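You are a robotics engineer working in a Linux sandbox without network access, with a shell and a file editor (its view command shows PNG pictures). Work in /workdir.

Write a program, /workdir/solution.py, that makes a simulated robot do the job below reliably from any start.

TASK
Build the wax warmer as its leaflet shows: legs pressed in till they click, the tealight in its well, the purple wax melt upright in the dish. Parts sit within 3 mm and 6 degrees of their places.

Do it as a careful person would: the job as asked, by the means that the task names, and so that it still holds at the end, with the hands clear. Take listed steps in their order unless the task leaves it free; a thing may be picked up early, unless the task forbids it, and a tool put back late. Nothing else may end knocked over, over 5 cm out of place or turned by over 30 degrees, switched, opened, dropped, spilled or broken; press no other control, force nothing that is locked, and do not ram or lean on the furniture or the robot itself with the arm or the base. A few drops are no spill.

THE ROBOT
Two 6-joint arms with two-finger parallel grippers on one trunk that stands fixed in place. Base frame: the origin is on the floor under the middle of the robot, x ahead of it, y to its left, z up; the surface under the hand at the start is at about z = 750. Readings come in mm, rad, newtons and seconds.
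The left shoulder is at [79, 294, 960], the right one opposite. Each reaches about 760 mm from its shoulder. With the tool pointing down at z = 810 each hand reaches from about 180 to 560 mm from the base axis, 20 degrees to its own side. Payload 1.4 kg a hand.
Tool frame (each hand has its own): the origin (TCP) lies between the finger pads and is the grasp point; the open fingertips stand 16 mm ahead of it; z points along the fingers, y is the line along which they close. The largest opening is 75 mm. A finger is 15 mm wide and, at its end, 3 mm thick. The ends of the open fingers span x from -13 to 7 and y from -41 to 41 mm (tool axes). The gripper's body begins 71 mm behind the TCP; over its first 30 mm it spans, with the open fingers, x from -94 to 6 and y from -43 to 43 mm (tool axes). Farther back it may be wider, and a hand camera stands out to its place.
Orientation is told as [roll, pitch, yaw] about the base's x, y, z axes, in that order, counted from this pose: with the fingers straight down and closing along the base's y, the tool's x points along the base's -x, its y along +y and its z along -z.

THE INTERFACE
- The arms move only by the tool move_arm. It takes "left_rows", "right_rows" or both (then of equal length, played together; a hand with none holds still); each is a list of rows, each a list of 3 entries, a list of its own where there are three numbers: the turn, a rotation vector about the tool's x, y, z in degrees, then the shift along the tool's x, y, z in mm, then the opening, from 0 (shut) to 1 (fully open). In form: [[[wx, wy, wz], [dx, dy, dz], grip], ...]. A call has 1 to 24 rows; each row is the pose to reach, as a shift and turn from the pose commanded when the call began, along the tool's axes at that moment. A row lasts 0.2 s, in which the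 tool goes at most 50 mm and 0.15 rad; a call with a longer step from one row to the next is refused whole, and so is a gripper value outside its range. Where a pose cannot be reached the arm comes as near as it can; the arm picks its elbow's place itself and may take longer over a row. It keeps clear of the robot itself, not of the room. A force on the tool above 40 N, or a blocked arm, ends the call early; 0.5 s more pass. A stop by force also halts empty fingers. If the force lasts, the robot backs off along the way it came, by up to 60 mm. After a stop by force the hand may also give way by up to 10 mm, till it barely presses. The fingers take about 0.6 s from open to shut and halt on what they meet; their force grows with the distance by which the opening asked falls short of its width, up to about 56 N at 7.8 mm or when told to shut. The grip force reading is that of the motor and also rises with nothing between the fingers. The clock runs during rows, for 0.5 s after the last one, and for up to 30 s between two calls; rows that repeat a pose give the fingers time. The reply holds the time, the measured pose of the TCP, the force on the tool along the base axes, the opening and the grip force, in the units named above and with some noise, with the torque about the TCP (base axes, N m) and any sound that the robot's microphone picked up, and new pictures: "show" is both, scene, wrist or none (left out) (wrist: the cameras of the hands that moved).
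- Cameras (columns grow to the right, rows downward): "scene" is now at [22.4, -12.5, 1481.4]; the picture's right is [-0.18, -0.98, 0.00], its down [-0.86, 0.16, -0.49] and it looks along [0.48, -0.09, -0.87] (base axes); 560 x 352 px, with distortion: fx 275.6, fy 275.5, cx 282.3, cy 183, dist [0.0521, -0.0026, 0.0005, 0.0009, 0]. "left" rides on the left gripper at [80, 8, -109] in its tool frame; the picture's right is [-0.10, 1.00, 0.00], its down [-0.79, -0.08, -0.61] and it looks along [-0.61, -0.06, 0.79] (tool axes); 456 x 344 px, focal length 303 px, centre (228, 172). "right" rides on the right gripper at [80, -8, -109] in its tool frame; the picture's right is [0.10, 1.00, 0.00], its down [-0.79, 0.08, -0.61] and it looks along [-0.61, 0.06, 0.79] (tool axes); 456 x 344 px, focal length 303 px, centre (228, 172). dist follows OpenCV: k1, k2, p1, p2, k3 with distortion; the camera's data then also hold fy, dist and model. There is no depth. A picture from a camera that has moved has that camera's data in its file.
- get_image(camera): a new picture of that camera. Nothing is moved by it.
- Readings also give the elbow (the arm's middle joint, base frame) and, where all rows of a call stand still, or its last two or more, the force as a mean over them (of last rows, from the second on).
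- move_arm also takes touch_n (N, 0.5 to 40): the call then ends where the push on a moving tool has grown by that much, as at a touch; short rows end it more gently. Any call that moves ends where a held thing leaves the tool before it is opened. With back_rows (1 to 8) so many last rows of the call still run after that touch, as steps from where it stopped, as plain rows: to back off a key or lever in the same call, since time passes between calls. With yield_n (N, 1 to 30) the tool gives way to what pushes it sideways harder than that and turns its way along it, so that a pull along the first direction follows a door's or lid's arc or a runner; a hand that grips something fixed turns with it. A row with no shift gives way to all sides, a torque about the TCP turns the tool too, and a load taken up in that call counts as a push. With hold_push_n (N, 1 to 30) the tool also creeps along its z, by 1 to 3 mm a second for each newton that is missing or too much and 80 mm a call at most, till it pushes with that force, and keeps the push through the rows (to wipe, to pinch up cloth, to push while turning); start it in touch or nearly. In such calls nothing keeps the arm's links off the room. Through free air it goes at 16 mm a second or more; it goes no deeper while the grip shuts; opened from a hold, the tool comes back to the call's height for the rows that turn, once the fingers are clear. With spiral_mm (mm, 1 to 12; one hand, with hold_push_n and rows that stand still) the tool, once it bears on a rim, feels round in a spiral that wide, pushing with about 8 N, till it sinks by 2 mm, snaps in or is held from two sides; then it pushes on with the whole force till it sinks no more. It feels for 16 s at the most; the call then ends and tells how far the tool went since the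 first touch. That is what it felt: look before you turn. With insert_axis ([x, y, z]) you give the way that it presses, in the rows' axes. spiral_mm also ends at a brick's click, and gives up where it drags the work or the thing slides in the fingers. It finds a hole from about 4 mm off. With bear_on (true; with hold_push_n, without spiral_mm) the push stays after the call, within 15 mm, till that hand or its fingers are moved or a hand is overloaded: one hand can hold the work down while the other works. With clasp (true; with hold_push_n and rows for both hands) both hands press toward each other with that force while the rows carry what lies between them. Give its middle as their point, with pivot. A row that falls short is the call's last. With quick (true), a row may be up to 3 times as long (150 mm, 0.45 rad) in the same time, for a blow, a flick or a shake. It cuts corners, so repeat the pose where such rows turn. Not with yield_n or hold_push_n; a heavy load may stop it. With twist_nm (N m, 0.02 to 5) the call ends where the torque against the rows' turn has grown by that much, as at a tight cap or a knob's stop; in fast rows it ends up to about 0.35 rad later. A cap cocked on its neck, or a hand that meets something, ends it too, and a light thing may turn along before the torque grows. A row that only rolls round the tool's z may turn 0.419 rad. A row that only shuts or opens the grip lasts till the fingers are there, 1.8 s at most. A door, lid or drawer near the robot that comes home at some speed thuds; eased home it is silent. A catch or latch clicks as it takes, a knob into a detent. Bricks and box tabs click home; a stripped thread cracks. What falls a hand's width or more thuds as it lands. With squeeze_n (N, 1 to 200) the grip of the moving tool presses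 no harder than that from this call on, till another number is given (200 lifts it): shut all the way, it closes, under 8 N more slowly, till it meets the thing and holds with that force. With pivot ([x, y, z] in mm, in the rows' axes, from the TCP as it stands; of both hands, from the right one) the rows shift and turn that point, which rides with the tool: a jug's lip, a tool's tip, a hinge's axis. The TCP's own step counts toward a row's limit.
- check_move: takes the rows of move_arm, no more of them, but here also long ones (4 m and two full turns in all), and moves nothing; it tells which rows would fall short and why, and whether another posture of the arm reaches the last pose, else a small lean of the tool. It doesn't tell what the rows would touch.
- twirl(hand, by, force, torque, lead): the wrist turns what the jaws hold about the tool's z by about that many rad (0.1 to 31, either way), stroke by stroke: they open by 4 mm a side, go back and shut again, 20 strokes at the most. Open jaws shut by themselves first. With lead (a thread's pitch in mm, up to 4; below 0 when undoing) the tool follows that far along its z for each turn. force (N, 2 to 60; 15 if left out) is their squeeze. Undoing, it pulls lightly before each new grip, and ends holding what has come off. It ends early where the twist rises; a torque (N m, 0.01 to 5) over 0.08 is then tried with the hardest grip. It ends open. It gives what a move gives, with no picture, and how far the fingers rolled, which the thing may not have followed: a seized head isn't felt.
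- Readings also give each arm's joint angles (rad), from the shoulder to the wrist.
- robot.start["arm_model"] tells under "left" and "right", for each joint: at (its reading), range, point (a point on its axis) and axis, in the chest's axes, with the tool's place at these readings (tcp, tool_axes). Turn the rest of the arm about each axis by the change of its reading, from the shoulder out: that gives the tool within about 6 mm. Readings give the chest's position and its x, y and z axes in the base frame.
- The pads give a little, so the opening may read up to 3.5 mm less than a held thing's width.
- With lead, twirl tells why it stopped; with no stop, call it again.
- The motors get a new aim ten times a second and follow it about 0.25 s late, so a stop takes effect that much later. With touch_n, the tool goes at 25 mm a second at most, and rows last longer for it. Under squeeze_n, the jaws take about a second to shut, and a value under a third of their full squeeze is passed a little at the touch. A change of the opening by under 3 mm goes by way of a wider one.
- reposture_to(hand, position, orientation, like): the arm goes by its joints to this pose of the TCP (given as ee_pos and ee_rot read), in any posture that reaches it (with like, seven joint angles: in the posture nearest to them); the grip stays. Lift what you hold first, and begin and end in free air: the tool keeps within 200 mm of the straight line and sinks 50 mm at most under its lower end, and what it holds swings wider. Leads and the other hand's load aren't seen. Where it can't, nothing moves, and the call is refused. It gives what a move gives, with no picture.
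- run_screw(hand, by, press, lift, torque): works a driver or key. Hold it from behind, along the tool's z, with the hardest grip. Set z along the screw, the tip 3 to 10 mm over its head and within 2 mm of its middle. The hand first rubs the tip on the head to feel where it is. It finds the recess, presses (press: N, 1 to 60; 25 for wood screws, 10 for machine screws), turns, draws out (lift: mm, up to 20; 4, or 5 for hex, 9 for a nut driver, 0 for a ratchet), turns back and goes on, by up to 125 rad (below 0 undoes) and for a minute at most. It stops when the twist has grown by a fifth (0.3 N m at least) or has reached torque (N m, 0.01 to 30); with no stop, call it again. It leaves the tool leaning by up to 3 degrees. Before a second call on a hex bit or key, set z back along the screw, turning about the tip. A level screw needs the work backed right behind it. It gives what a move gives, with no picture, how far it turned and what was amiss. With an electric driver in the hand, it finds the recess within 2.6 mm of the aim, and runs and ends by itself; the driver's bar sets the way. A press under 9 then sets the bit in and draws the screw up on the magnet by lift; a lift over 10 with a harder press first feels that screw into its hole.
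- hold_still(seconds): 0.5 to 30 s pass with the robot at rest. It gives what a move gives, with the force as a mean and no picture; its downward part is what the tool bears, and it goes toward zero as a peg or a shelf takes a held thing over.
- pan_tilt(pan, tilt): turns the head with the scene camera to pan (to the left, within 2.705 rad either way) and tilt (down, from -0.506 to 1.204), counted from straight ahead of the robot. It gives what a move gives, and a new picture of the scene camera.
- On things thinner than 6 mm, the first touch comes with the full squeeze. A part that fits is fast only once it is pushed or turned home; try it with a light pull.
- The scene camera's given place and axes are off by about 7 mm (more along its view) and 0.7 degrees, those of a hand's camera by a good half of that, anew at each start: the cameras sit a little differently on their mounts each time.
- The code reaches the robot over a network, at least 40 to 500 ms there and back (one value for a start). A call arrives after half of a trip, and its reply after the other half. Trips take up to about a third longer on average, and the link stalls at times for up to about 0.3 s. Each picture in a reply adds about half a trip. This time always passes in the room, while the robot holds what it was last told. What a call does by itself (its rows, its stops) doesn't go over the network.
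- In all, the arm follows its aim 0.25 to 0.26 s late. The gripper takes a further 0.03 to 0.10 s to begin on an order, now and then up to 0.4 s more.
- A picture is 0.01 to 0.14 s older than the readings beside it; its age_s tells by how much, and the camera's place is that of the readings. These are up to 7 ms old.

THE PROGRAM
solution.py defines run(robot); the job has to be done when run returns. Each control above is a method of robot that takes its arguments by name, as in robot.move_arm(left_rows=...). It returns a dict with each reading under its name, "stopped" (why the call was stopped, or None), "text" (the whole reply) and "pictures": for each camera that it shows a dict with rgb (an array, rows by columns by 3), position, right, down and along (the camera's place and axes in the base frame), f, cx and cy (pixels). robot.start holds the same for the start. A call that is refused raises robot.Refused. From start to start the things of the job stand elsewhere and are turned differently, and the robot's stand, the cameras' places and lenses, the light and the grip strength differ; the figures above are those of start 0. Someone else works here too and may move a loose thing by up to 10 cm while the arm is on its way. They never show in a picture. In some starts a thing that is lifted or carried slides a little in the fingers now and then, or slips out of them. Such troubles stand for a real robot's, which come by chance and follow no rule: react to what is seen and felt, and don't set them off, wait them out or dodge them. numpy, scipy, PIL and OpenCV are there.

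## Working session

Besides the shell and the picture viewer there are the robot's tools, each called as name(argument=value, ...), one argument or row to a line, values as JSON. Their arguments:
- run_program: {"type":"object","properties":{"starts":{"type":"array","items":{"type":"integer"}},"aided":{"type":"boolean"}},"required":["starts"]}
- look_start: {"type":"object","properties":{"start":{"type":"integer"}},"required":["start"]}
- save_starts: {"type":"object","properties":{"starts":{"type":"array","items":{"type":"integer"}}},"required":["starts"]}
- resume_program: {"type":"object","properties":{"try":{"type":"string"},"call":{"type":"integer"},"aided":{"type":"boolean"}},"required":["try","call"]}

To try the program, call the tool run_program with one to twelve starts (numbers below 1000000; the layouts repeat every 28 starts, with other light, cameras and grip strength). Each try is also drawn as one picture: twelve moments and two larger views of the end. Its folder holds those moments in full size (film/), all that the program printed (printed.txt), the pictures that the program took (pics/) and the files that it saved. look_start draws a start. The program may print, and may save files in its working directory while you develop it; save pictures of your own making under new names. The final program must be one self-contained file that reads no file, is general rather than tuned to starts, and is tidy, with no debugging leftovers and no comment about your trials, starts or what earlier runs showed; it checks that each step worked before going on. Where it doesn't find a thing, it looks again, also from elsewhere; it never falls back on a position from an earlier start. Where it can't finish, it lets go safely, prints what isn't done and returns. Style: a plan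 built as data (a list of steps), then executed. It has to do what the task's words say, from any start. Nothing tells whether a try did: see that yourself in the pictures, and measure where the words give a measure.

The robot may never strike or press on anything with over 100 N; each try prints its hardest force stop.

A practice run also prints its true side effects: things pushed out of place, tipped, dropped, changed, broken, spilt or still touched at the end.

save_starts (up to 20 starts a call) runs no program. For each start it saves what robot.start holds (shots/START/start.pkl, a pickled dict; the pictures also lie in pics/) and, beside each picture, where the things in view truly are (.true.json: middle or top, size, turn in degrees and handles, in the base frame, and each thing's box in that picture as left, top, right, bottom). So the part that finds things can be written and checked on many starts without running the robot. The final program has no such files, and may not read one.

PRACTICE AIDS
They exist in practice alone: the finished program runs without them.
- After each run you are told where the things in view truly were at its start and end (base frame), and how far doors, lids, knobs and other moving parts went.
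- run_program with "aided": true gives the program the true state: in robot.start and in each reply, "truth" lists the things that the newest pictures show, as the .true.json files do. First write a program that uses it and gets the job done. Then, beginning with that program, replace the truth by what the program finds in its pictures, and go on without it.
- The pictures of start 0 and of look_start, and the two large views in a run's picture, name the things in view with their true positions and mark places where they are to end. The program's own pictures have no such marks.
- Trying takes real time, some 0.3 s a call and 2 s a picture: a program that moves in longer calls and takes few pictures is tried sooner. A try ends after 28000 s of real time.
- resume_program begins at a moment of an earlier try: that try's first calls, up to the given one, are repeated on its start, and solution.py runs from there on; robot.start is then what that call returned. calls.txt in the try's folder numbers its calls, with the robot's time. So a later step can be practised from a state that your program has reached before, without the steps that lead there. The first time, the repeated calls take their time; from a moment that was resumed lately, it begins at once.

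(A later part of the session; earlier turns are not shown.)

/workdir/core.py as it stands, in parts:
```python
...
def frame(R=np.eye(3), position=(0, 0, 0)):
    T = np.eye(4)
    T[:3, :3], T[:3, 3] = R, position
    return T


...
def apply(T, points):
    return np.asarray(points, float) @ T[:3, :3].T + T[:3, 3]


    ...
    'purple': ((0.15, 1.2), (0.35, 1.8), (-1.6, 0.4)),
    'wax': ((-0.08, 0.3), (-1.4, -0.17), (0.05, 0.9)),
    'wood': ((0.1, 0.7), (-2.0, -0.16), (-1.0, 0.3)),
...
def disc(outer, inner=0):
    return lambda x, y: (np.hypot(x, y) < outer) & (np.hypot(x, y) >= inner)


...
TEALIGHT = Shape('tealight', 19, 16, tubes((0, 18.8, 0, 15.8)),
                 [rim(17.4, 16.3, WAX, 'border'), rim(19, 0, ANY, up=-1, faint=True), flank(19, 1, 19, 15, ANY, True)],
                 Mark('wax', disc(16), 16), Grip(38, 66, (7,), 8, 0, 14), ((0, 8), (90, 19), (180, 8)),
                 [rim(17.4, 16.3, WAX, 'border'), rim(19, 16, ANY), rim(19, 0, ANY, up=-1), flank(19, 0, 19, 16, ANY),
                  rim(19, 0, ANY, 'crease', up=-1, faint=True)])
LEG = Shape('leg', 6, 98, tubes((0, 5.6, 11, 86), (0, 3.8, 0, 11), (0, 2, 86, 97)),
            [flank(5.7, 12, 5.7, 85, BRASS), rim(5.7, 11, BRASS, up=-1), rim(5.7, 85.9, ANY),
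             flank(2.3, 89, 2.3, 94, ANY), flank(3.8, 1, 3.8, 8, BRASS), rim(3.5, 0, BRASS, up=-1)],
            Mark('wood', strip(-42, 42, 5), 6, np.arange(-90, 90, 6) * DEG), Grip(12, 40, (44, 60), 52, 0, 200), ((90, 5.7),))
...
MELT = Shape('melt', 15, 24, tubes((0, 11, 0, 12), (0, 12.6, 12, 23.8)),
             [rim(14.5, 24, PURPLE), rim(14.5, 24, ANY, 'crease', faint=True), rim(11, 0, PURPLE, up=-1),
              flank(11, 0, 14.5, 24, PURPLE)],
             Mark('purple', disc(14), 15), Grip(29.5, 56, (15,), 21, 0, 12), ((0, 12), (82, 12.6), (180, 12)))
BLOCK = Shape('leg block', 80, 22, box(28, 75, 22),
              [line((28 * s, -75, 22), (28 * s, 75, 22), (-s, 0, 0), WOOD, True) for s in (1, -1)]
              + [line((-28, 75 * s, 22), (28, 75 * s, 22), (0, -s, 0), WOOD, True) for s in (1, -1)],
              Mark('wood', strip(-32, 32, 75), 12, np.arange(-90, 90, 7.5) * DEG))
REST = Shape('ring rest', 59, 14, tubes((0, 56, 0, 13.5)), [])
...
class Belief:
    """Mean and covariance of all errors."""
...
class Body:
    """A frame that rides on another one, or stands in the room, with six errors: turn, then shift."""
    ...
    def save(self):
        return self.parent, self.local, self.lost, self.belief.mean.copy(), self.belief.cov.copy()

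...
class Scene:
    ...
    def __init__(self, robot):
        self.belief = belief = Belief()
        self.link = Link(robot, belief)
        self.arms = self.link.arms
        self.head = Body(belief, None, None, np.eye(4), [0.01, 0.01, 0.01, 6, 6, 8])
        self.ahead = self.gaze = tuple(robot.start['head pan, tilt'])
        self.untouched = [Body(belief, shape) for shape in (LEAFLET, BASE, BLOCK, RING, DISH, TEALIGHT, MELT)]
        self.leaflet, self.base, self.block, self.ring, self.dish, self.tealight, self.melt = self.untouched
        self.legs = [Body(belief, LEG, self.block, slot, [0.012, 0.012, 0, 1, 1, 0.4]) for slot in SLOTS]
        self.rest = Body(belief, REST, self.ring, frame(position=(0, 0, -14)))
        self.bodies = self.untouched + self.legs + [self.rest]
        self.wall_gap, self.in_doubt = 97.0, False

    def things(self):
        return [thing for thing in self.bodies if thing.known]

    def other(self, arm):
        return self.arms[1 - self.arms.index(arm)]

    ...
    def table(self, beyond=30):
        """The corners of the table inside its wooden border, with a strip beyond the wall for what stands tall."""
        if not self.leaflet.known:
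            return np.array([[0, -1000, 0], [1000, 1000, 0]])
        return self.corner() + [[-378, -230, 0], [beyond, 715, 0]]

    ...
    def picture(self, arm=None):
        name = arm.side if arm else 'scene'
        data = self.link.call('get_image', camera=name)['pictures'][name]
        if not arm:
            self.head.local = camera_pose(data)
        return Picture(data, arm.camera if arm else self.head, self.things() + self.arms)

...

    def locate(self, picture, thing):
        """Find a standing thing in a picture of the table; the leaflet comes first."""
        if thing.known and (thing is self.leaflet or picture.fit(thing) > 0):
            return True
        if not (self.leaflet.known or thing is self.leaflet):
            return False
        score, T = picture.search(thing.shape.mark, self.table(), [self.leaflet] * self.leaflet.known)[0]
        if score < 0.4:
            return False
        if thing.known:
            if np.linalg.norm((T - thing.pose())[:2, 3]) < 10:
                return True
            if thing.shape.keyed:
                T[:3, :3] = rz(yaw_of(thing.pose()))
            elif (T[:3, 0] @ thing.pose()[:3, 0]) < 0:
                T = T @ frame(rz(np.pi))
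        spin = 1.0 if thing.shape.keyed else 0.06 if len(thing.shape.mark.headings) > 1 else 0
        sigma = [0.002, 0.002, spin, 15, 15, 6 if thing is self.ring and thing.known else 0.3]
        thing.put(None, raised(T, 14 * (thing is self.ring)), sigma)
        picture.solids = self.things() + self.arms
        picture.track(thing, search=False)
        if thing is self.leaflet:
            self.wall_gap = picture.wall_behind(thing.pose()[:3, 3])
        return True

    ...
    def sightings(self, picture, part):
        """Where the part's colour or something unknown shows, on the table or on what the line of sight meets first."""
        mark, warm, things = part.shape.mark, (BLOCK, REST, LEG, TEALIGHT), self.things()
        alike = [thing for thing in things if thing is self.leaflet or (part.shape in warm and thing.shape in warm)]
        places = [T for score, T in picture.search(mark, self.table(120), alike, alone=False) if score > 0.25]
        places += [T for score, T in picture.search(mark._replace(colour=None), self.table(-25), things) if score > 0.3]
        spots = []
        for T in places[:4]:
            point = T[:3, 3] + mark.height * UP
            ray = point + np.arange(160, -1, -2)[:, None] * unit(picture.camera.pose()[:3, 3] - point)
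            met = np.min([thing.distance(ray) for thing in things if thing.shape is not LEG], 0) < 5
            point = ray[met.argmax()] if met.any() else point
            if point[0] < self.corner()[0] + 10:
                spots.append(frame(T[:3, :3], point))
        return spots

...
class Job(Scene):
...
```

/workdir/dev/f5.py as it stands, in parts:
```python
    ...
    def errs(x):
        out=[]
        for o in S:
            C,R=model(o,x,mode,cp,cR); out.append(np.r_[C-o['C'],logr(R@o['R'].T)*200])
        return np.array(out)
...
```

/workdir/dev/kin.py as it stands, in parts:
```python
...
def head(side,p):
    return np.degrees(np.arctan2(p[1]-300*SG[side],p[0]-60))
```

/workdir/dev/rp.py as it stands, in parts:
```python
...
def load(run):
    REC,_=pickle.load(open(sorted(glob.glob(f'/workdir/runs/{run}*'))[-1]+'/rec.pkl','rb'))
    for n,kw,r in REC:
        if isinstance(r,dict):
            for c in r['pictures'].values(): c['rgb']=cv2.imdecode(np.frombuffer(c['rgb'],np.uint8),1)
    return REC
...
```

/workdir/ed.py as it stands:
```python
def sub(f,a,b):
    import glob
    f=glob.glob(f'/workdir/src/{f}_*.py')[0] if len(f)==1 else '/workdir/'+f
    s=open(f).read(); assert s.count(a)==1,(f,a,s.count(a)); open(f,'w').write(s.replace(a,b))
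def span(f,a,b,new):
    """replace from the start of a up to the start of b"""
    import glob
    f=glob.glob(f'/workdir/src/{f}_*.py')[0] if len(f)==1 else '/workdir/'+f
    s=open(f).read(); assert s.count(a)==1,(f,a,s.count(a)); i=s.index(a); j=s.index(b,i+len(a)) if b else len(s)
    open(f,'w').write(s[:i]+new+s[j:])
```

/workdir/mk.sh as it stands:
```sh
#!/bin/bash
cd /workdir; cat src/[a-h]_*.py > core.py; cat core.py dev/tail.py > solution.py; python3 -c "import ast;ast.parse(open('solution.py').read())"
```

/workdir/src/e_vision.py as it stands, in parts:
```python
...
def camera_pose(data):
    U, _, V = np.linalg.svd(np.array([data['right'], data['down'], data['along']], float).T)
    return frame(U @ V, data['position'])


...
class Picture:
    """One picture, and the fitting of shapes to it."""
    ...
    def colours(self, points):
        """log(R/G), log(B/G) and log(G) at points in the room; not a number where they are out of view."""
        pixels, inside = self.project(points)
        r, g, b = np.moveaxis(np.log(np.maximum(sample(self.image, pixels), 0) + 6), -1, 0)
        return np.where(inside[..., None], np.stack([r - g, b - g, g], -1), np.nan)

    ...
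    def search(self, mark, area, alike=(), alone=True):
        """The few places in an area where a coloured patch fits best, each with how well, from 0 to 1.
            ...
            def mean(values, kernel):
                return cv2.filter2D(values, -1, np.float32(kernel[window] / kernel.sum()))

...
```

```bash
cd /workdir && cat > dev/colours.py <<'E'
# colour statistics of the marks in the start pictures of the head camera
import sys,pickle,json,glob,numpy as np
sys.path.insert(0,'/workdir'); import core as S
np.set_printoptions(suppress=True,precision=2,linewidth=200)
rows={}
for d in sorted(glob.glob('/workdir/shots/*'),key=lambda d:int(d.split('/')[-1])):
    st=pickle.load(open(d+'/start.pkl','rb')); T={t['name']:t for t in json.load(open(d+'/pics/000_scene.true.json'))['things']}
    b=S.Belief(); head=S.Body(b,None,None,S.camera_pose(st['pictures']['scene']),[0.01]*3+[6,6,8])
    p=S.Picture(st['pictures']['scene'],head,[]); p.search(S.MELT.mark,np.array([[0,-1000,0],[1000,1000,0]]))
    for name,shape in (('beeswax tealight',S.TEALIGHT),('warmer base',S.BASE),('dish ring',S.RING),('warmer dish',S.DISH),('wax melt',S.MELT),('leg block',S.BLOCK)):
        if name not in T: continue
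        c=np.array(T[name]['centre']); sc,P=p.search(shape.mark,np.array([c-25,c+25]) if 0 else np.array([c-110,c+110]))[0]
        if np.linalg.norm((P[:3,3]-c)[:2])>25: sc=-sc; P=S.frame(position=c)
        g=np.stack(np.meshgrid(np.arange(-80,81,3.),np.arange(-80,81,3.),[0]),-1).reshape(-1,3)
        k=shape.mark.patch(g[:,0]*1.25,g[:,1]*1.25) if shape is not S.RING else S.disc(45,31)(g[:,0],g[:,1])
        pts=S.apply(P,g[k]); pts[:,2]=750+shape.mark.height
        rows.setdefault(name,[]).append((int(d.split('/')[-1]),sc,*np.nanmedian(p.colours(pts)-p.table_colour,0),*p.table_colour))
for n,r in rows.items():
    r=np.array(r); print(n,len(r),'score pct',np.percentile(r[:,1],[0,3,10,50]),'\n  min',r[:,2:].min(0),'\n  5%',np.percentile(r[:,2:],5,0),'\n  95%',np.percentile(r[:,2:],95,0),'\n  max',r[:,2:].max(0))
    for x in r[np.argsort(r[:,1])[:6]]: print('     ',x)
E
python3 dev/colours.py
```

```text
beeswax tealight 78 score pct [-1.   -0.02 -0.    0.98] 
  min [-0.07 -0.82 -1.93 -0.03 -0.28  4.68] 
  5% [-0.01 -0.76 -0.77  0.02 -0.27  4.84] 
  95% [ 0.25  0.12  0.41  0.12 -0.15  5.13] 
  max [ 0.27  0.19  0.43  0.14 -0.08  5.56]
      [118.    -1.     0.    -0.04  -0.06   0.06  -0.21   4.85]
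      [99.   -1.   -0.01  0.    0.02  0.07 -0.24  4.99]
      [ 0.   -0.02 -0.06  0.19 -0.26  0.1  -0.26  4.94]
      [40.   -0.01 -0.    0.1  -1.13  0.09 -0.21  5.09]
      [95.   -0.01  0.19 -0.29 -0.28  0.1  -0.24  4.99]
      [16.   -0.01  0.24 -0.62 -0.14  0.1  -0.24  5.03]
warmer base 78 score pct [-0.99 -0.21  0.42  0.98] 
  min [-0.47 -0.09 -1.51 -0.03 -0.28  4.68] 
  5% [-0.47 -0.06 -0.56  0.02 -0.27  4.84] 
  95% [-0.09  0.15  0.15  0.12 -0.15  5.13] 
  max [-0.02  0.19  0.19  0.14 -0.08  5.56]
      [99.   -0.99 -0.37  0.03  0.18  0.07 -0.24  4.99]
      [146.    -0.37  -0.09   0.09  -0.55   0.07  -0.17   5.01]
      [125.    -0.22  -0.09   0.17  -0.83   0.07  -0.15   4.84]
      [153.    -0.21  -0.07   0.15  -0.99   0.12  -0.26   4.91]
      [101.    -0.05  -0.02   0.15  -1.51   0.14  -0.28   4.84]
      [45.    0.12 -0.09  0.19 -0.47  0.13 -0.24  4.89]
dish ring 78 score pct [-0.91 -0.14  0.66  0.89] 
  min [-0.1   0.   -1.64 -0.03 -0.28  4.68] 
  5% [-0.09  0.15 -1.44  0.02 -0.27  4.84] 
  95% [-0.02  0.2  -0.8   0.12 -0.15  5.13] 
  max [-0.    0.21 -0.39  0.14 -0.08  5.56]
      [99.   -0.91 -0.    0.   -0.39  0.07 -0.24  4.99]
      [95.   -0.46 -0.06  0.17 -0.8   0.1  -0.24  4.99]
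      [151.    -0.42  -0.07   0.18  -0.73   0.09  -0.22   4.93]
      [123.     0.49  -0.08   0.2   -0.87  -0.01  -0.12   5.06]
      [152.     0.56  -0.06   0.19  -1.3    0.05  -0.2    4.93]
      [124.     0.56  -0.06   0.18  -1.02   0.06  -0.16   4.96]
warmer dish 78 score pct [-1.   -0.18  0.72  0.98] 
  min [-0.07  0.03 -1.44 -0.03 -0.28  4.68] 
  5% [-0.06  0.1  -0.23  0.02 -0.27  4.84] 
  95% [-0.01  0.17  0.38  0.12 -0.15  5.13] 
  max [ 0.    0.18  0.43  0.14 -0.08  5.56]
      [99.   -1.   -0.01  0.03 -0.07  0.07 -0.24  4.99]
      [ 8.   -0.66 -0.    0.17 -1.07  0.07 -0.23  5.01]
      [96.   -0.44  0.    0.07 -0.    0.   -0.08  5.56]
      [14.    0.41 -0.04  0.13 -0.28  0.07 -0.19  5.13]
      [ 3.    0.41 -0.02  0.07 -1.44  0.06 -0.19  5.13]
      [115.     0.45  -0.05   0.13   0.14   0.04  -0.19   5.21]
wax melt 78 score pct [-1.    0.31  0.63  1.  ] 
  min [-0.02  0.   -0.92 -0.03 -0.28  4.68] 
  5% [ 0.13  0.4  -0.84  0.02 -0.27  4.84] 
  95% [ 0.5   0.93 -0.16  0.12 -0.15  5.13] 
  max [ 0.51  0.96  0.02  0.14 -0.08  5.56]
      [99.   -1.   -0.    0.    0.02  0.07 -0.24  4.99]
      [100.    -0.    -0.02   0.19  -0.92   0.03  -0.19   5.06]
      [96.    0.31  0.25  0.34 -0.55  0.   -0.08  5.56]
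      [156.     0.31   0.13   0.4   -0.05   0.12  -0.25   5.  ]
      [44.    0.34  0.12  0.44 -0.39  0.1  -0.24  5.04]
      [ 0.    0.34  0.1   0.39 -0.59  0.1  -0.26  4.94]
leg block 66 score pct [-0.72 -0.65 -0.04  0.82] 
  min [-0.05 -0.34 -1.08 -0.03 -0.28  4.68] 
  5% [ 0.05 -0.31 -0.71  0.04 -0.27  4.84] 
  95% [ 0.23  0.11  0.08  0.12 -0.16  5.12] 
  max [ 0.25  0.16  0.11  0.14 -0.15  5.26]
      [112.    -0.72   0.2   -0.26  -0.2    0.04  -0.22   4.97]
      [126.    -0.65   0.19  -0.27  -0.24   0.04  -0.21   4.99]
      [95.   -0.65  0.1   0.06 -0.98  0.1  -0.24  4.99]
      [14.   -0.63  0.17 -0.26 -0.4   0.07 -0.19  5.13]
      [154.    -0.6    0.15  -0.21  -0.41   0.04  -0.15   5.07]
      [86.   -0.52  0.13 -0.13 -0.6   0.06 -0.22  5.01]
```

```bash
cd /workdir && python3 - <<'E'
import cv2,numpy as np,json,pickle,sys
sys.path.insert(0,'.'); import core as S
ims=[]
for s in (96,99,118,70,115,126):
    im=cv2.imread(f'shots/{s}/pics/000_scene.png'); im=cv2.resize(im,None,fx=1.2,fy=1.2,interpolation=cv2.INTER_CUBIC); cv2.putText(im,str(s),(8,22),0,.7,(0,255,255),2); ims.append(im)
    st=pickle.load(open(f'shots/{s}/start.pkl','rb')); c=st['pictures']['scene']; print(s,c['position'],c['along'],c['f'],c.get('dist'),st['head pan, tilt'], c['rgb'].shape)
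cv2.imwrite('v/a.png',np.vstack([np.hstack(ims[:3]),np.hstack(ims[3:])]))
E
```

```text
96 [  11.3  -33.  1478.3] [ 0.386  -0.2223 -0.8953] 286.4 [ 0.0521 -0.0026  0.0005  0.0009  0.    ] [-0.522, 1.108] (352, 560, 3)
99 [  22.7  -16.8 1482.5] [ 0.4858 -0.119  -0.8659] 277.0 [ 0.0521 -0.0026  0.0005  0.0009  0.    ] [-0.241, 1.047] (352, 560, 3)
118 [  15.9    1.9 1474.8] [ 0.3968  0.012  -0.9178] 235.8 [ 0.0521 -0.0026  0.0005  0.0009  0.    ] [0.03, 1.162] (352, 560, 3)
70 [  28.4   27.6 1492.1] [ 0.5685  0.211  -0.7952] 231.0 [ 0.0521 -0.0026  0.0005  0.0009  0.    ] [0.354, 0.92] (352, 560, 3)
115 [  15.3  -44.5 1487.7] [ 0.4536 -0.3293 -0.8281] 228.0 [ 0.0521 -0.0026  0.0005  0.0009  0.    ] [-0.628, 0.976] (352, 560, 3)
126 [  26.8   13.1 1485.8] [ 0.5298  0.0961 -0.8426] 251.1 [ 0.0521 -0.0026  0.0005  0.0009  0.    ] [0.18, 1.002] (352, 560, 3)
```

View /workdir/v/a.png

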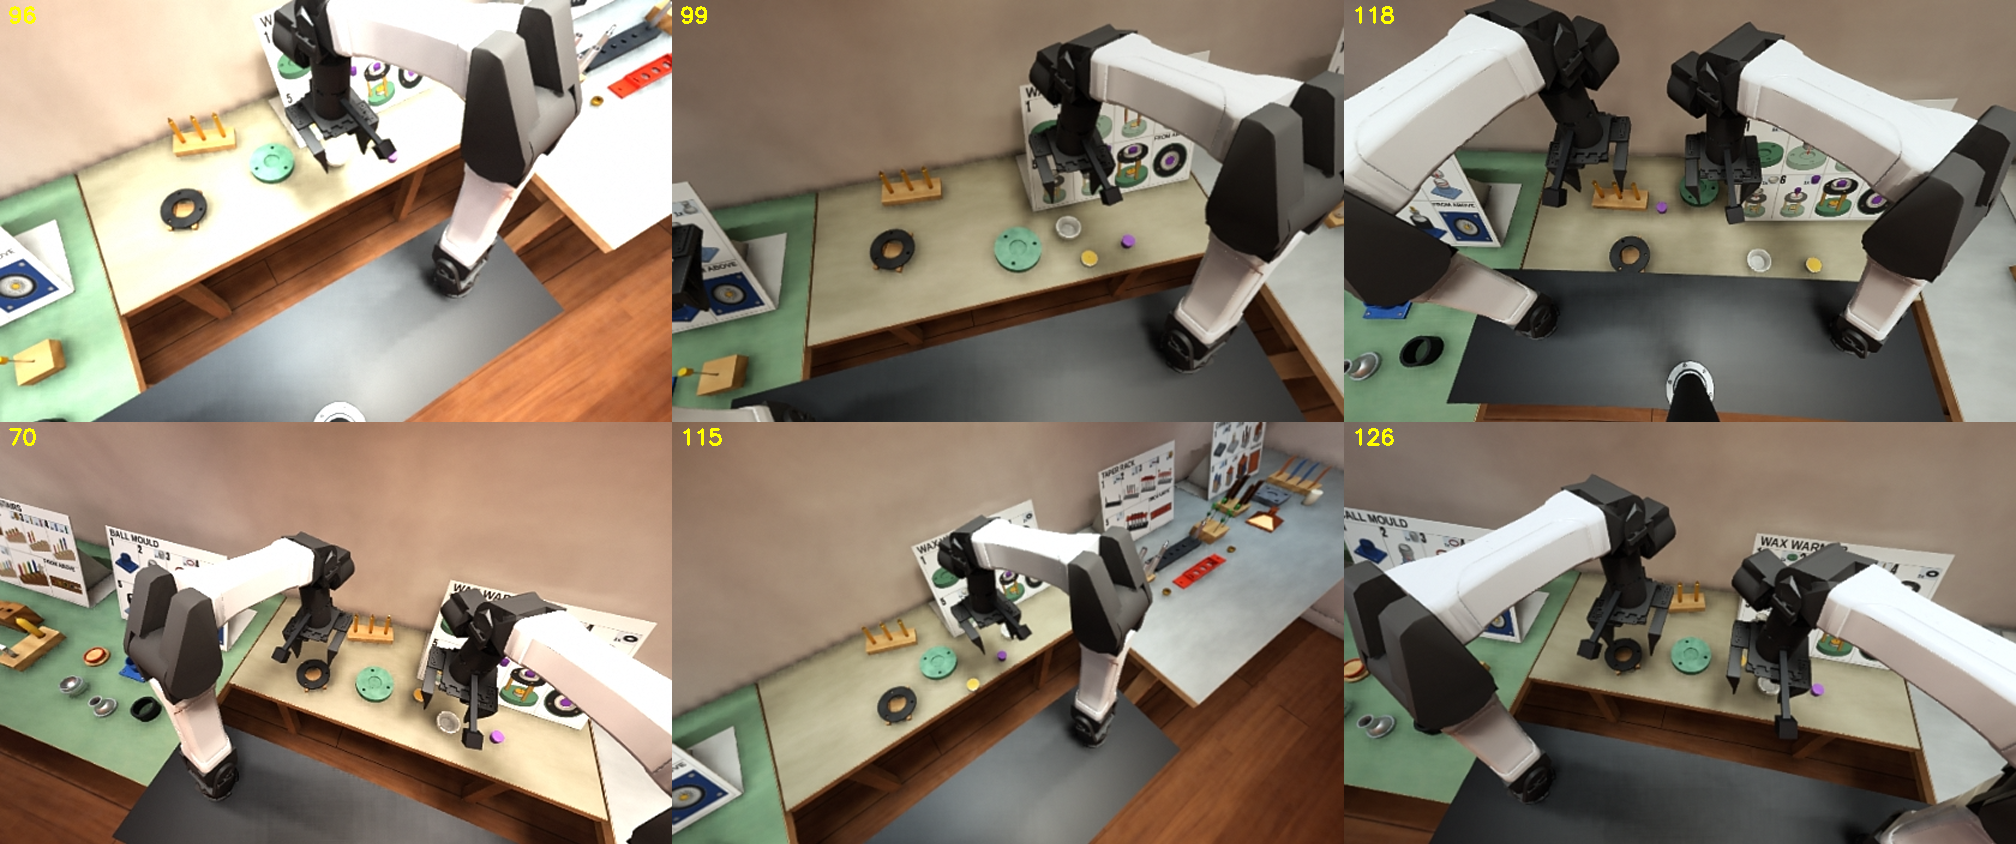

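```bash
cd /workdir && cat > dev/extremes.py <<'E'
import sys,pickle,json,glob,numpy as np,cv2
sys.path.insert(0,'/workdir'); import core as S
np.set_printoptions(suppress=True,precision=2,linewidth=200)
R=[]
for d in sorted(glob.glob('/workdir/shots/*'),key=lambda d:int(d.split('/')[-1])):
    st=pickle.load(open(d+'/start.pkl','rb')); T={t['name']:t for t in json.load(open(d+'/pics/000_scene.true.json'))['things']}
    b=S.Belief(); head=S.Body(b,None,None,S.camera_pose(st['pictures']['scene']),[0.01]*3+[6,6,8])
    p=S.Picture(st['pictures']['scene'],head,[]); errs=[]
    for name,shape in (('beeswax tealight',S.TEALIGHT),('warmer base',S.BASE),('dish ring',S.RING),('warmer dish',S.DISH),('wax melt',S.MELT)):
        if name in T:
            c=np.array(T[name]['centre']); sc,P=p.search(shape.mark,np.array([c-60,c+60]))[0]
            if sc>0.75: errs.append(np.linalg.norm((P[:3,3]-c)[:2]))
    row=[int(d.split('/')[-1]), np.median(errs) if errs else 0, p.table_colour[2], p.table_colour[0], p.table_colour[1]]
    for cam in ('left','right'):
        g=st['pictures'][cam]['rgb'].astype(np.float32); y=g[...,1]
        row+= [np.median(y), (y>250).mean(), 1.48*np.median(abs(y-cv2.blur(y,(3,3))))]
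    R.append(row)
R=np.array(R); np.save('/tmp/ext.npy',R)
for i,n in enumerate('err tableG tableRG tableBG Lmed Lsat Lnoise Rmed Rsat Rnoise'.split(),1):
    o=np.argsort(R[:,i]); print(n,'low',[(int(R[k,0]),round(R[k,i],2)) for k in o[:4]],'median %.2f'%np.median(R[:,i]),'high',[(int(R[k,0]),round(R[k,i],2)) for k in o[-5:]])
E
python3 dev/extremes.py | sed 's/np.float64//g'
```

```text
err low [(123, (2.0)), (91, (3.0)), (114, (3.16)), (113, (3.61))] median 9.67 high [(129, (18.86)), (152, (18.87)), (119, (19.54)), (118, (21.03)), (99, (29.12))]
tableG low [(144, (4.68)), (88, (4.77)), (90, (4.82)), (125, (4.84))] median 4.97 high [(14, (5.13)), (3, (5.13)), (115, (5.21)), (70, (5.26)), (96, (5.56))]
tableRG low [(148, (-0.03)), (12, (-0.01)), (123, (-0.01)), (96, (0.0))] median 0.08 high [(1, (0.12)), (7, (0.12)), (45, (0.13)), (101, (0.14)), (114, (0.14))]
tableBG low [(147, (-0.28)), (141, (-0.28)), (114, (-0.28)), (101, (-0.28))] median -0.22 high [(154, (-0.15)), (148, (-0.15)), (6, (-0.14)), (123, (-0.12)), (96, (-0.08))]
Lmed low [(124, (66.0)), (95, (76.0)), (115, (78.0)), (123, (78.0))] median 109.50 high [(154, (139.0)), (1, (141.0)), (117, (142.0)), (114, (153.0)), (144, (153.0))]
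Lsat low [(0, (0.0)), (1, (0.0)), (6, (0.0)), (4, (0.0))] median 0.00 high [(128, (0.0)), (144, (0.0)), (13, (0.01)), (14, (0.01)), (154, (0.01))]
Lnoise low [(0, (0.82)), (6, (0.82)), (9, (0.82)), (8, (0.82))] median 0.99 high [(144, (1.15)), (42, (1.15)), (87, (1.15)), (128, (1.15)), (154, (1.32))]
Rmed low [(126, (82.0)), (3, (83.0)), (128, (83.0)), (87, (90.0))] median 125.00 high [(151, (145.0)), (120, (145.0)), (13, (146.0)), (112, (147.0)), (141, (152.0))]
Rsat low [(0, (0.0)), (1, (0.0)), (6, (0.0)), (4, (0.0))] median 0.00 high [(112, (0.01)), (151, (0.01)), (120, (0.02)), (141, (0.04)), (129, (0.04))]
Rnoise low [(7, (0.82)), (4, (0.82)), (89, (0.82)), (45, (0.82))] median 0.99 high [(156, (1.15)), (17, (1.32)), (84, (1.32)), (129, (1.32)), (112, (1.32))]
```

```bash
cd /workdir && cat > /tmp/e.py <<'E'
from ed import *
sub('b', "'wax': ((-0.08, 0.3), (-1.4, -0.17), (0.05, 0.9)),", "'wax': ((-0.15, 0.33), (-1.4, -0.17), (-0.15, 0.9)),")
sub('g', "self.table(), [self.leaflet] * self.leaflet.known)[0]", "self.table(), self.alike(thing))[0]")
sub('g', """        mark, warm, things = part.shape.mark, (BLOCK, REST, LEG, TEALIGHT), self.things()
        alike = [thing for thing in things if thing is self.leaflet or (part.shape in warm and thing.shape in warm)]
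        places = [T for score, T in picture.search(mark, self.table(120), alike, alone=False) if score > 0.25]
""", """        mark, things = part.shape.mark, self.things()
        places = [T for score, T in picture.search(mark, self.table(120), self.alike(part), alone=False) if score > 0.25]
""")
sub('g', """    def locate(self, picture, thing):
""", """    def alike(self, thing):
        \"\"\"The other known things that could be taken for this one by their colour.\"\"\"
        warm = (BLOCK, REST, LEG, TEALIGHT)
        return [other for other in self.things() if thing not in (other, other.parent)
                and (other is self.leaflet or (thing.shape in warm and other.shape in warm))]

    def locate(self, picture, thing):
""")
E
python3 /tmp/e.py; ./mk.sh
cat > dev/survey1.py <<'E'
# first survey of recorded runs with the current code
import sys,pickle,glob,cv2,numpy as np,re
sys.path.insert(0,'/workdir'); import solution as S
for d in sorted(sum((glob.glob(f'/workdir/runs/{p}*') for p in sys.argv[1:]),[])):
    R,_=pickle.load(open(d+'/rec.pkl','rb'))
    i=[k for k,(n,kw,r) in enumerate(R) if n=='get_image'][0]
    for k in (0,i):
        for c in R[k][2]['pictures'].values(): c['rgb']=cv2.imdecode(np.frombuffer(c['rgb'],np.uint8),1)
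    class F: start=R[0][2]; Refused=KeyError
    job=S.Job(F); data=R[i][2]['pictures']['scene']; job.head.local=S.camera_pose(data)
    p=S.Picture(data,job.head,[]); ok=[job.locate(p,t) for t in job.untouched]
    print(d.split('/')[-1], ' '.join(x for x in p.log if x[0]=='['), '' if all(ok) else ok, 'G %.2f'%p.table_colour[2])
E
python3 dev/survey1.py 036 033_start3
```

```text
033_start30 [white 0.62 0.54] [green 0.99 0.32] [wood 0.88 0.53] [black 0.88 0.20] [white 1.00 0.16] [wax 1.00 0.00] [purple 1.00 0.00]  G 5.13
033_start32 [white 0.61 0.54] [green 0.98 0.33] [wood 0.87 0.53] [black 0.91 0.20] [white 1.00 0.07] [wax 0.94 0.00] [purple 1.00 0.00]  G 4.99
033_start34 [white 0.57 0.52] [green 0.98 0.34] [wood 0.88 0.54] [black 0.81 0.39] [white 0.99 0.06] [wax 1.00 0.00] [purple 1.00 0.00]  G 4.92
033_start35 [white 0.61 0.57] [green 0.99 0.34] [wood 0.87 0.53] [black 0.89 0.20] [white 1.00 0.05] [wax 0.94 0.00] [purple 1.00 0.00]  G 5.11
033_start38 [white 0.63 0.55] [green 0.99 0.33] [wood 0.80 0.54] [black 0.97 0.21] [white 1.00 0.06] [wax 0.99 0.00] [purple 1.00 0.00]  G 5.10
036_start29 [white 0.64 0.54] [green 0.99 0.32] [wood 0.88 0.53] [black 0.94 0.21] [white 1.00 0.13] [wax 1.00 0.00] [purple 1.00 0.00]  G 5.12
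036_start34 [white 0.57 0.51] [green 0.98 0.34] [wood 0.88 0.54] [black 0.80 0.39] [white 0.99 0.06] [wax 1.00 0.00] [purple 1.00 0.00]  G 4.92
036_start61 [white 0.62 0.55] [green 0.98 0.35] [wood 0.88 0.53] [black 0.98 0.23] [white 1.00 0.07] [wax 1.00 0.00] [purple 1.00 0.00]  G 5.14
036_start63 [white 0.58 0.52] [green 0.97 0.34] [wood 0.89 0.53] [black 0.96 0.21] [white 1.00 0.11] [wax 0.99 0.00] [purple 1.00 0.00]  G 5.11
036_start64 [white 0.63 0.56] [green 1.00 0.34] [wood 0.88 0.53] [black 0.95 0.22] [white 1.00 0.18] [wax 0.99 0.00] [purple 0.99 0.00]  G 5.09
036_start65 [white 0.68 0.59] [green 1.00 0.34] [wood 0.85 0.54] [black 0.83 0.19] [white 0.99 0.19] [wax 0.84 0.00] [purple 0.99 0.00]  G 5.14
036_start67 [white 0.61 0.55] [green 0.99 0.34] [wood 0.79 0.50] [black 0.90 0.20] [white 1.00 0.07] [wax 1.00 0.00] [purple 1.00 0.00]  G 5.00
036_start68 [white 0.68 0.58] [green 0.99 0.33] [wood 0.79 0.53] [black 0.71 0.17] [white 1.00 0.10] [wax 0.94 0.00] [purple 1.00 0.00]  G 5.23
036_start70 [white 0.64 0.56] [green 0.99 0.33] [wood 0.80 0.55] [black 0.81 0.19] [white 1.00 0.06] [wax 1.00 0.00] [purple 1.00 0.00]  G 5.41
036_start71 [white 0.63 0.54] [green 0.99 0.32] [wood 0.82 0.54] [black 0.85 0.20] [white 1.00 0.13] [wax 0.98 0.00] [purple 1.00 0.00]  G 5.14
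036_start72 [white 0.61 0.53] [green 0.99 0.33] [wood 0.88 0.52] [black 0.97 0.22] [white 1.00 0.32] [wax 1.00 0.00] [purple 1.00 0.00]  G 5.13
036_start73 [white 0.61 0.55] [green 0.98 0.33] [wood 0.89 0.53] [black 0.91 0.21] [white 1.00 0.10] [wax 0.98 0.00] [purple 0.99 0.00]  G 5.00
```

run_program(
  starts=[96,99,118,144,124,129,73,34],
  aided=true,
)

```text
start 96: the program ran to its end; ended at 188 s after 91 calls; force stops 0; side effects: none; picture: runs/040_start96/film.png
truly, at the start (base frame, mm): warmer base middle [528.0, -138.0, 761.0], turned 2.0 degrees; beeswax tealight middle [471.0, -378.0, 758.0], turned 144.0 degrees; dish ring middle [511.0, 92.0, 768.0], turned -97.0 degrees; warmer dish middle [464.0, -286.0, 763.0], turned 39.0 degrees; wax melt middle [393.0, -409.0, 762.0], turned -122.0 degrees; warmer leg middle [689.0, 28.0, 810.0], turned 71.0 degrees; warmer leg middle [673.0, -19.0, 810.0], turned 71.0 degrees; warmer leg middle [656.0, -66.0, 810.0], turned 71.0 degrees; wick pin middle [329.0, 421.0, 807.0], turned 90.0 degrees; pin block middle [330.0, 420.0, 767.0], turned -90.0 degrees; clamp ring middle [200.0, 435.0, 767.0], turned 90.0 degrees; ball mould leaflet middle [539.0, 560.0, 883.0], turned -90.0 degrees; wax warmer leaflet middle [637.0, -431.0, 883.0], turned -89.0 degrees; ring rest middle [511.0, 92.0, 757.0], turned -117.0 degrees
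truly, at the end (base frame, mm): warmer base middle [528.0, -138.0, 761.0], turned 2.0 degrees; beeswax tealight middle [471.0, -378.0, 758.0], turned 144.0 degrees; dish ring middle [511.0, 92.0, 768.0], turned -97.0 degrees; warmer dish middle [464.0, -286.0, 763.0], turned 39.0 degrees; wax melt middle [393.0, -409.0, 762.0], turned -122.0 degrees; warmer leg middle [689.0, 28.0, 810.0], turned 71.0 degrees; warmer leg middle [673.0, -19.0, 810.0], turned 71.0 degrees; warmer leg middle [656.0, -66.0, 810.0], turned 71.0 degrees; wick pin middle [329.0, 421.0, 807.0], turned 90.0 degrees; pin block middle [330.0, 420.0, 767.0], turned -90.0 degrees; ball mould leaflet middle [539.0, 560.0, 883.0], turned -90.0 degrees
cannot find the melt; trying again
the left arm has no free way; trying again
the left arm has no free way; trying again
the left arm has no free way; trying again
the left arm has no free way; trying again
the left arm has no free way; trying again
the left arm has no free way; trying again
giving up: the left arm has no free way
not done: tealight in its well; first leg pressed in; second leg pressed in; third leg pressed in; ring on the legs; dish in the ring; melt in the dish

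start 99: the program ran to its end; ended at 1031 s after 556 calls; force stops 0; side effects: none; picture: runs/040_start99/film.png
truly, at the start (base frame, mm): warmer base middle [353.0, -87.0, 761.0], turned -58.0 degrees; beeswax tealight middle [291.0, -241.0, 758.0], turned 13.0 degrees; dish ring middle [421.0, 199.0, 768.0], turned -91.0 degrees; warmer dish middle [376.0, -218.0, 763.0], turned -87.0 degrees; wax melt middle [310.0, -342.0, 762.0], turned -56.0 degrees; warmer leg middle [583.0, 191.0, 810.0], turned 85.0 degrees; warmer leg middle [578.0, 141.0, 810.0], turned 85.0 degrees; warmer leg middle [574.0, 92.0, 810.0], turned 85.0 degrees; wick pin middle [229.0, 521.0, 807.0], turned 90.0 degrees; pin block middle [230.0, 520.0, 767.0], turned -90.0 degrees; wax warmer leaflet middle [544.0, -360.0, 883.0], turned -90.0 degrees; ball mould leaflet middle [439.0, 660.0, 883.0], turned -90.0 degrees; ring rest middle [421.0, 199.0, 757.0], turned -111.0 degrees
truly, at the end (base frame, mm): warmer base middle [353.0, -87.0, 761.0], turned -58.0 degrees; dish ring middle [353.0, -87.0, 851.0], turned -179.0 degrees; warmer dish middle [353.0, -87.0, 854.0], turned -64.0 degrees; wax melt middle [352.0, -87.0, 858.0], turned 117.0 degrees; warmer leg middle [317.0, -68.0, 810.0], turned 31.0 degrees; warmer leg middle [388.0, -66.0, 810.0], turned 22.0 degrees; wick pin middle [229.0, 521.0, 807.0], turned 90.0 degrees; pin block middle [230.0, 520.0, 767.0], turned -90.0 degrees; ball mould leaflet middle [439.0, 660.0, 883.0], turned -90.0 degrees; mould tube middle [262.0, -827.0, 809.0], turned 90.0 degrees; mould tube middle [318.0, -827.0, 809.0], turned 90.0 degrees; mould tube middle [262.0, -883.0, 809.0], turned 90.0 degrees
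the left arm was stopped in row 24 (left hand): the held thing left the tool; the commanded pose is now the measured one; trying again
the right arm was stopped in row 23 (right hand): the held thing left the tool; the commanded pose is now the measured one; trying again

start 118: the program ran to its end; ended at 1122 s after 510 calls; force stops 0; side effects: none; picture: runs/040_start118/film.png
truly, at the start (base frame, mm): warmer base middle [432.0, -12.0, 761.0], turned 175.0 degrees; beeswax tealight middle [220.0, -301.0, 758.0], turned 103.0 degrees; dish ring middle [228.0, 161.0, 768.0], turned -59.0 degrees; warmer dish middle [224.0, -166.0, 763.0], turned -11.0 degrees; wax melt middle [365.0, 88.0, 762.0], turned 103.0 degrees; warmer leg middle [391.0, 255.0, 810.0], turned 88.0 degrees; warmer leg middle [390.0, 205.0, 810.0], turned 88.0 degrees; warmer leg middle [388.0, 155.0, 810.0], turned 88.0 degrees; ring rest middle [228.0, 161.0, 757.0], turned -79.0 degrees; leg block middle [390.0, 205.0, 761.0], turned -92.0 degrees; wax warmer leaflet middle [441.0, -307.0, 883.0], turned -88.0 degrees
truly, at the end (base frame, mm): warmer base middle [432.0, -12.0, 761.0], turned 175.0 degrees; beeswax tealight middle [433.0, -13.0, 775.0], turned -63.0 degrees; dish ring middle [433.0, -12.0, 851.0], turned 55.0 degrees; warmer dish middle [433.0, -13.0, 854.0], turned 103.0 degrees; wax melt middle [432.0, -12.0, 858.0], turned 145.0 degrees; warmer leg middle [399.0, 11.0, 810.0], turned 65.0 degrees; warmer leg middle [429.0, -53.0, 810.0], turned -7.0 degrees; warmer leg middle [470.0, 5.0, 810.0], turned 18.0 degrees; pin block middle [130.0, 570.0, 767.0], turned -90.0 degrees; ball mould leaflet middle [339.0, 710.0, 883.0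], turned -90.0 degrees; clamp ring middle [0.0, 585.0, 767.0], turned 90.0 degrees; mould tube middle [218.0, -777.0, 809.0], turned 90.0 degrees; mould tube middle [162.0, -777.0, 809.0], turned 90.0 degrees; wax warmer leaflet middle [441.0, -307.0, 883.0], turned -88.0 degrees; upper mould half middle [-30.0, 700.0, 774.0], turned 90.0 degrees; mould tube middle [218.0, -833.0, 809.0], turned 90.0 degrees
the dish is not where it was; trying again
the dish is not where it was; trying again
the melt is not where it was; trying again

start 144: the program ran to its end; ended at 983 s after 511 calls; force stops 0; side effects: none; picture: runs/040_start144/film.png
truly, at the start (base frame, mm): warmer base middle [496.0, -43.0, 761.0], turned -55.0 degrees; beeswax tealight middle [296.0, -179.0, 758.0], turned -114.0 degrees; dish ring middle [279.0, 126.0, 768.0], turned -96.0 degrees; warmer dish middle [317.0, -94.0, 763.0], turned -114.0 degrees; wax melt middle [323.0, -295.0, 762.0], turned -177.0 degrees; warmer leg middle [473.0, 196.0, 810.0], turned 102.0 degrees; warmer leg middle [483.0, 147.0, 810.0], turned 102.0 degrees; warmer leg middle [493.0, 98.0, 810.0], turned 102.0 degrees; pin block middle [180.0, 520.0, 767.0], turned -90.0 degrees; ball mould leaflet middle [389.0, 660.0, 883.0], turned -90.0 degrees; clamp ring middle [50.0, 535.0, 767.0], turned 90.0 degrees; wax warmer leaflet middle [494.0, -360.0, 883.0], turned -90.0 degrees; ring rest middle [279.0, 126.0, 757.0], turned -116.0 degrees; leg block middle [483.0, 147.0, 761.0], turned -78.0 degrees
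truly, at the end (base frame, mm): warmer base middle [496.0, -43.0, 761.0], turned -55.0 degrees; beeswax tealight middle [496.0, -43.0, 775.0], turned -90.0 degrees; dish ring middle [496.0, -43.0, 851.0], turned -55.0 degrees; warmer dish middle [496.0, -44.0, 854.0], turned -118.0 degrees; wax melt middle [496.0, -44.0, 858.0], turned -171.0 degrees; warmer leg middle [459.0, -26.0, 810.0], turned 85.0 degrees; warmer leg middle [499.0, -84.0, 810.0], turned -32.0 degrees; warmer leg middle [529.0, -20.0, 810.0], turned 64.0 degrees; wick pin middle [179.0, 521.0, 807.0], turned 90.0 degrees; pin block middle [180.0, 520.0, 767.0], turned -90.0 degrees; ball mould leaflet middle [389.0, 660.0, 883.0], turned -90.0 degrees; mould tube middle [212.0, -827.0, 809.0], turned 90.0 degrees; mould tube middle [268.0, -827.0, 809.0], turned 90.0 degrees; wax warmer leaflet middle [494.0, -360.0, 883.0], turned -90.0 degrees; mould tube middle [212.0, -883.0, 809.0], turned 90.0 degrees; mould tube middle [268.0, -883.0, 809.0], turned 90.0 degrees

start 124: the program ran to its end; ended at 1425 s after 672 calls; force stops 0; side effects: none; picture: runs/040_start124/film.png
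truly, at the start (base frame, mm): warmer base middle [528.0, -138.0, 761.0], turned 2.0 degrees; beeswax tealight middle [471.0, -378.0, 758.0], turned 144.0 degrees; dish ring middle [511.0, 92.0, 768.0], turned -97.0 degrees; warmer dish middle [464.0, -286.0, 763.0], turned 39.0 degrees; wax melt middle [393.0, -409.0, 762.0], turned -122.0 degrees; warmer leg middle [689.0, 28.0, 810.0], turned 71.0 degrees; warmer leg middle [673.0, -19.0, 810.0], turned 71.0 degrees; warmer leg middle [656.0, -66.0, 810.0], turned 71.0 degrees; ring rest middle [511.0, 92.0, 757.0], turned -117.0 degrees; wick pin middle [329.0, 421.0, 807.0], turned 90.0 degrees; pin block middle [330.0, 420.0, 767.0], turned -90.0 degrees; wax warmer leaflet middle [637.0, -431.0, 883.0], turned -89.0 degrees; clamp ring middle [200.0, 435.0, 767.0], turned 90.0 degrees
truly, at the end (base frame, mm): warmer base middle [528.0, -138.0, 761.0], turned 2.0 degrees; beeswax tealight middle [528.0, -139.0, 775.0], turned 170.0 degrees; dish ring middle [528.0, -138.0, 851.0], turned -118.0 degrees; warmer dish middle [528.0, -138.0, 854.0], turned 67.0 degrees; wax melt middle [528.0, -139.0, 858.0], turned -79.0 degrees; warmer leg middle [494.0, -160.0, 810.0], turned -172.0 degrees; warmer leg middle [527.0, -97.0, 810.0], turned 72.0 degrees; warmer leg middle [565.0, -157.0, 810.0], turned 53.0 degrees; wick pin middle [329.0, 421.0, 807.0], turned 90.0 degrees; clamp ring middle [200.0, 435.0, 767.0], turned 90.0 degrees; pin block middle [330.0, 420.0, 767.0], turned -90.0 degrees; ball mould leaflet middle [539.0, 560.0, 883.0], turned -90.0 degrees
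the left arm was stopped in row 8 (left hand): the held thing left the tool; the commanded pose is now the measured one; trying again
the left hand met something; trying again

start 129: the program ran to its end; ended at 1265 s after 658 calls; force stops 0; side effects: none; picture: runs/040_start129/film.png
truly, at the start (base frame, mm): warmer base middle [497.0, -85.0, 761.0], turned 170.0 degrees; beeswax tealight middle [273.0, -203.0, 758.0], turned -155.0 degrees; dish ring middle [309.0, 57.0, 768.0], turned -84.0 degrees; warmer dish middle [272.0, -129.0, 763.0], turned -100.0 degrees; wax melt middle [535.0, 31.0, 762.0], turned -158.0 degrees; warmer leg middle [434.0, 148.0, 810.0], turned 85.0 degrees; warmer leg middle [429.0, 98.0, 810.0], turned 85.0 degrees; warmer leg middle [425.0, 48.0, 810.0], turned 85.0 degrees; ring rest middle [309.0, 57.0, 757.0], turned -104.0 degrees; leg block middle [429.0, 98.0, 761.0], turned -95.0 degrees; wax warmer leaflet middle [466.0, -389.0, 883.0], turned -99.0 degrees
truly, at the end (base frame, mm): warmer base middle [497.0, -85.0, 761.0], turned 170.0 degrees; beeswax tealight middle [498.0, -84.0, 775.0], turned -121.0 degrees; dish ring middle [498.0, -85.0, 851.0], turned -70.0 degrees; warmer dish middle [497.0, -85.0, 854.0], turned -140.0 degrees; wax melt middle [497.0, -85.0, 858.0], turned -162.0 degrees; warmer leg middle [466.0, -59.0, 810.0], turned 72.0 degrees; warmer leg middle [490.0, -125.0, 810.0], turned -35.0 degrees; warmer leg middle [536.0, -71.0, 810.0], turned 30.0 degrees; wick pin middle [179.0, 471.0, 807.0], turned 90.0 degrees; pin block middle [180.0, 470.0, 767.0], turned -90.0 degrees; ball mould leaflet middle [388.0, 610.0, 883.0], turned -90.0 degrees; clamp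 ring middle [50.0, 485.0, 767.0], turned 90.0 degrees; upper mould half middle [20.0, 600.0, 774.0], turned 90.0 degrees; lower mould half middle [40.0, 720.0, 770.0], turned 90.0 degrees; wax warmer leaflet middle [466.0, -389.0, 883.0], turned -99.0 degrees; mould tube middle [212.0, -877.0, 809.0], turned 90.0 degrees
the tealight does not go into its place; trying again
the melt is not where it was; trying again

start 73: the program ran to its end; ended at 977 s after 491 calls; force stops 0; side effects: none; picture: runs/040_start73/film.png
truly, at the start (base frame, mm): warmer base middle [497.0, -85.0, 761.0], turned 170.0 degrees; beeswax tealight middle [273.0, -203.0, 758.0], turned -155.0 degrees; dish ring middle [309.0, 57.0, 768.0], turned -84.0 degrees; warmer dish middle [272.0, -129.0, 763.0], turned -100.0 degrees; wax melt middle [535.0, 31.0, 762.0], turned -158.0 degrees; warmer leg middle [434.0, 148.0, 810.0], turned 85.0 degrees; warmer leg middle [429.0, 98.0, 810.0], turned 85.0 degrees; warmer leg middle [425.0, 48.0, 810.0], turned 85.0 degrees; ring rest middle [309.0, 57.0, 757.0], turned -104.0 degrees; leg block middle [429.0, 98.0, 761.0], turned -95.0 degrees; wax warmer leaflet middle [466.0, -389.0, 883.0], turned -99.0 degrees
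truly, at the end (base frame, mm): warmer base middle [497.0, -85.0, 761.0], turned 170.0 degrees; beeswax tealight middle [498.0, -85.0, 775.0], turned -120.0 degrees; dish ring middle [497.0, -86.0, 851.0], turned -69.0 degrees; warmer dish middle [497.0, -86.0, 854.0], turned -94.0 degrees; wax melt middle [497.0, -85.0, 858.0], turned 176.0 degrees; warmer leg middle [465.0, -59.0, 810.0], turned 73.0 degrees; warmer leg middle [490.0, -125.0, 810.0], turned 4.0 degrees; warmer leg middle [535.0, -71.0, 810.0], turned 32.0 degrees; wick pin middle [179.0, 471.0, 807.0], turned 90.0 degrees; pin block middle [180.0, 470.0, 767.0], turned -90.0 degrees; ball mould leaflet middle [388.0, 610.0, 883.0], turned -90.0 degrees; clamp ring middle [50.0, 485.0, 767.0], turned 90.0 degrees; upper mould half middle [20.0, 600.0, 774.0], turned 90.0 degrees; wax warmer leaflet middle [466.0, -389.0, 883.0], turned -99.0 degrees; mould tube middle [268.0, -877.0, 809.0], turned 90.0 degrees
the dish is not where it was; trying again

start 34: the program ran to its end; ended at 798 s after 415 calls; force stops 0; side effects: none; picture: runs/040_start34/film.png
truly, at the start (base frame, mm): warmer base middle [432.0, -12.0, 761.0], turned 175.0 degrees; beeswax tealight middle [220.0, -301.0, 758.0], turned 103.0 degrees; dish ring middle [228.0, 161.0, 768.0], turned -59.0 degrees; warmer dish middle [224.0, -166.0, 763.0], turned -11.0 degrees; wax melt middle [365.0, 88.0, 762.0], turned 103.0 degrees; warmer leg middle [391.0, 255.0, 810.0], turned 88.0 degrees; warmer leg middle [390.0, 205.0, 810.0], turned 88.0 degrees; warmer leg middle [388.0, 155.0, 810.0], turned 88.0 degrees; leg block middle [390.0, 205.0, 761.0], turned -92.0 degrees; ring rest middle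 [228.0, 161.0, 757.0], turned -79.0 degrees; wax warmer leaflet middle [441.0, -306.0, 883.0], turned -88.0 degrees; wick pin middle [129.0, 571.0, 807.0], turned 90.0 degrees; pin block middle [130.0, 570.0, 767.0], turned -90.0 degrees
truly, at the end (base frame, mm): warmer base middle [433.0, -12.0, 761.0], turned 175.0 degrees; beeswax tealight middle [433.0, -13.0, 775.0], turned -62.0 degrees; dish ring middle [433.0, -13.0, 851.0], turned 55.0 degrees; warmer dish middle [433.0, -13.0, 854.0], turned 104.0 degrees; wax melt middle [432.0, -13.0, 858.0], turned 97.0 degrees; warmer leg middle [399.0, 11.0, 810.0], turned 57.0 degrees; warmer leg middle [429.0, -53.0, 810.0], turned -6.0 degrees; warmer leg middle [470.0, 5.0, 810.0], turned 35.0 degrees; pin block middle [130.0, 570.0, 767.0], turned -90.0 degrees; ball mould leaflet middle [338.0, 710.0, 883.0], turned -90.0 degrees; clamp ring middle [0.0, 585.0, 767.0], turned 90.0 degrees; mould tube middle [218.0, -777.0, 809.0], turned 90.0 degrees; mould tube middle [162.0, -777.0, 809.0], turned 90.0 degrees; wax warmer leaflet middle [441.0, -306.0, 883.0], turned -88.0 degrees; upper mould half middle [-30.0, 700.0, 774.0], turned 90.0 degrees; mould tube middle [218.0, -833.0, 809.0], turned 90.0 degrees
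```

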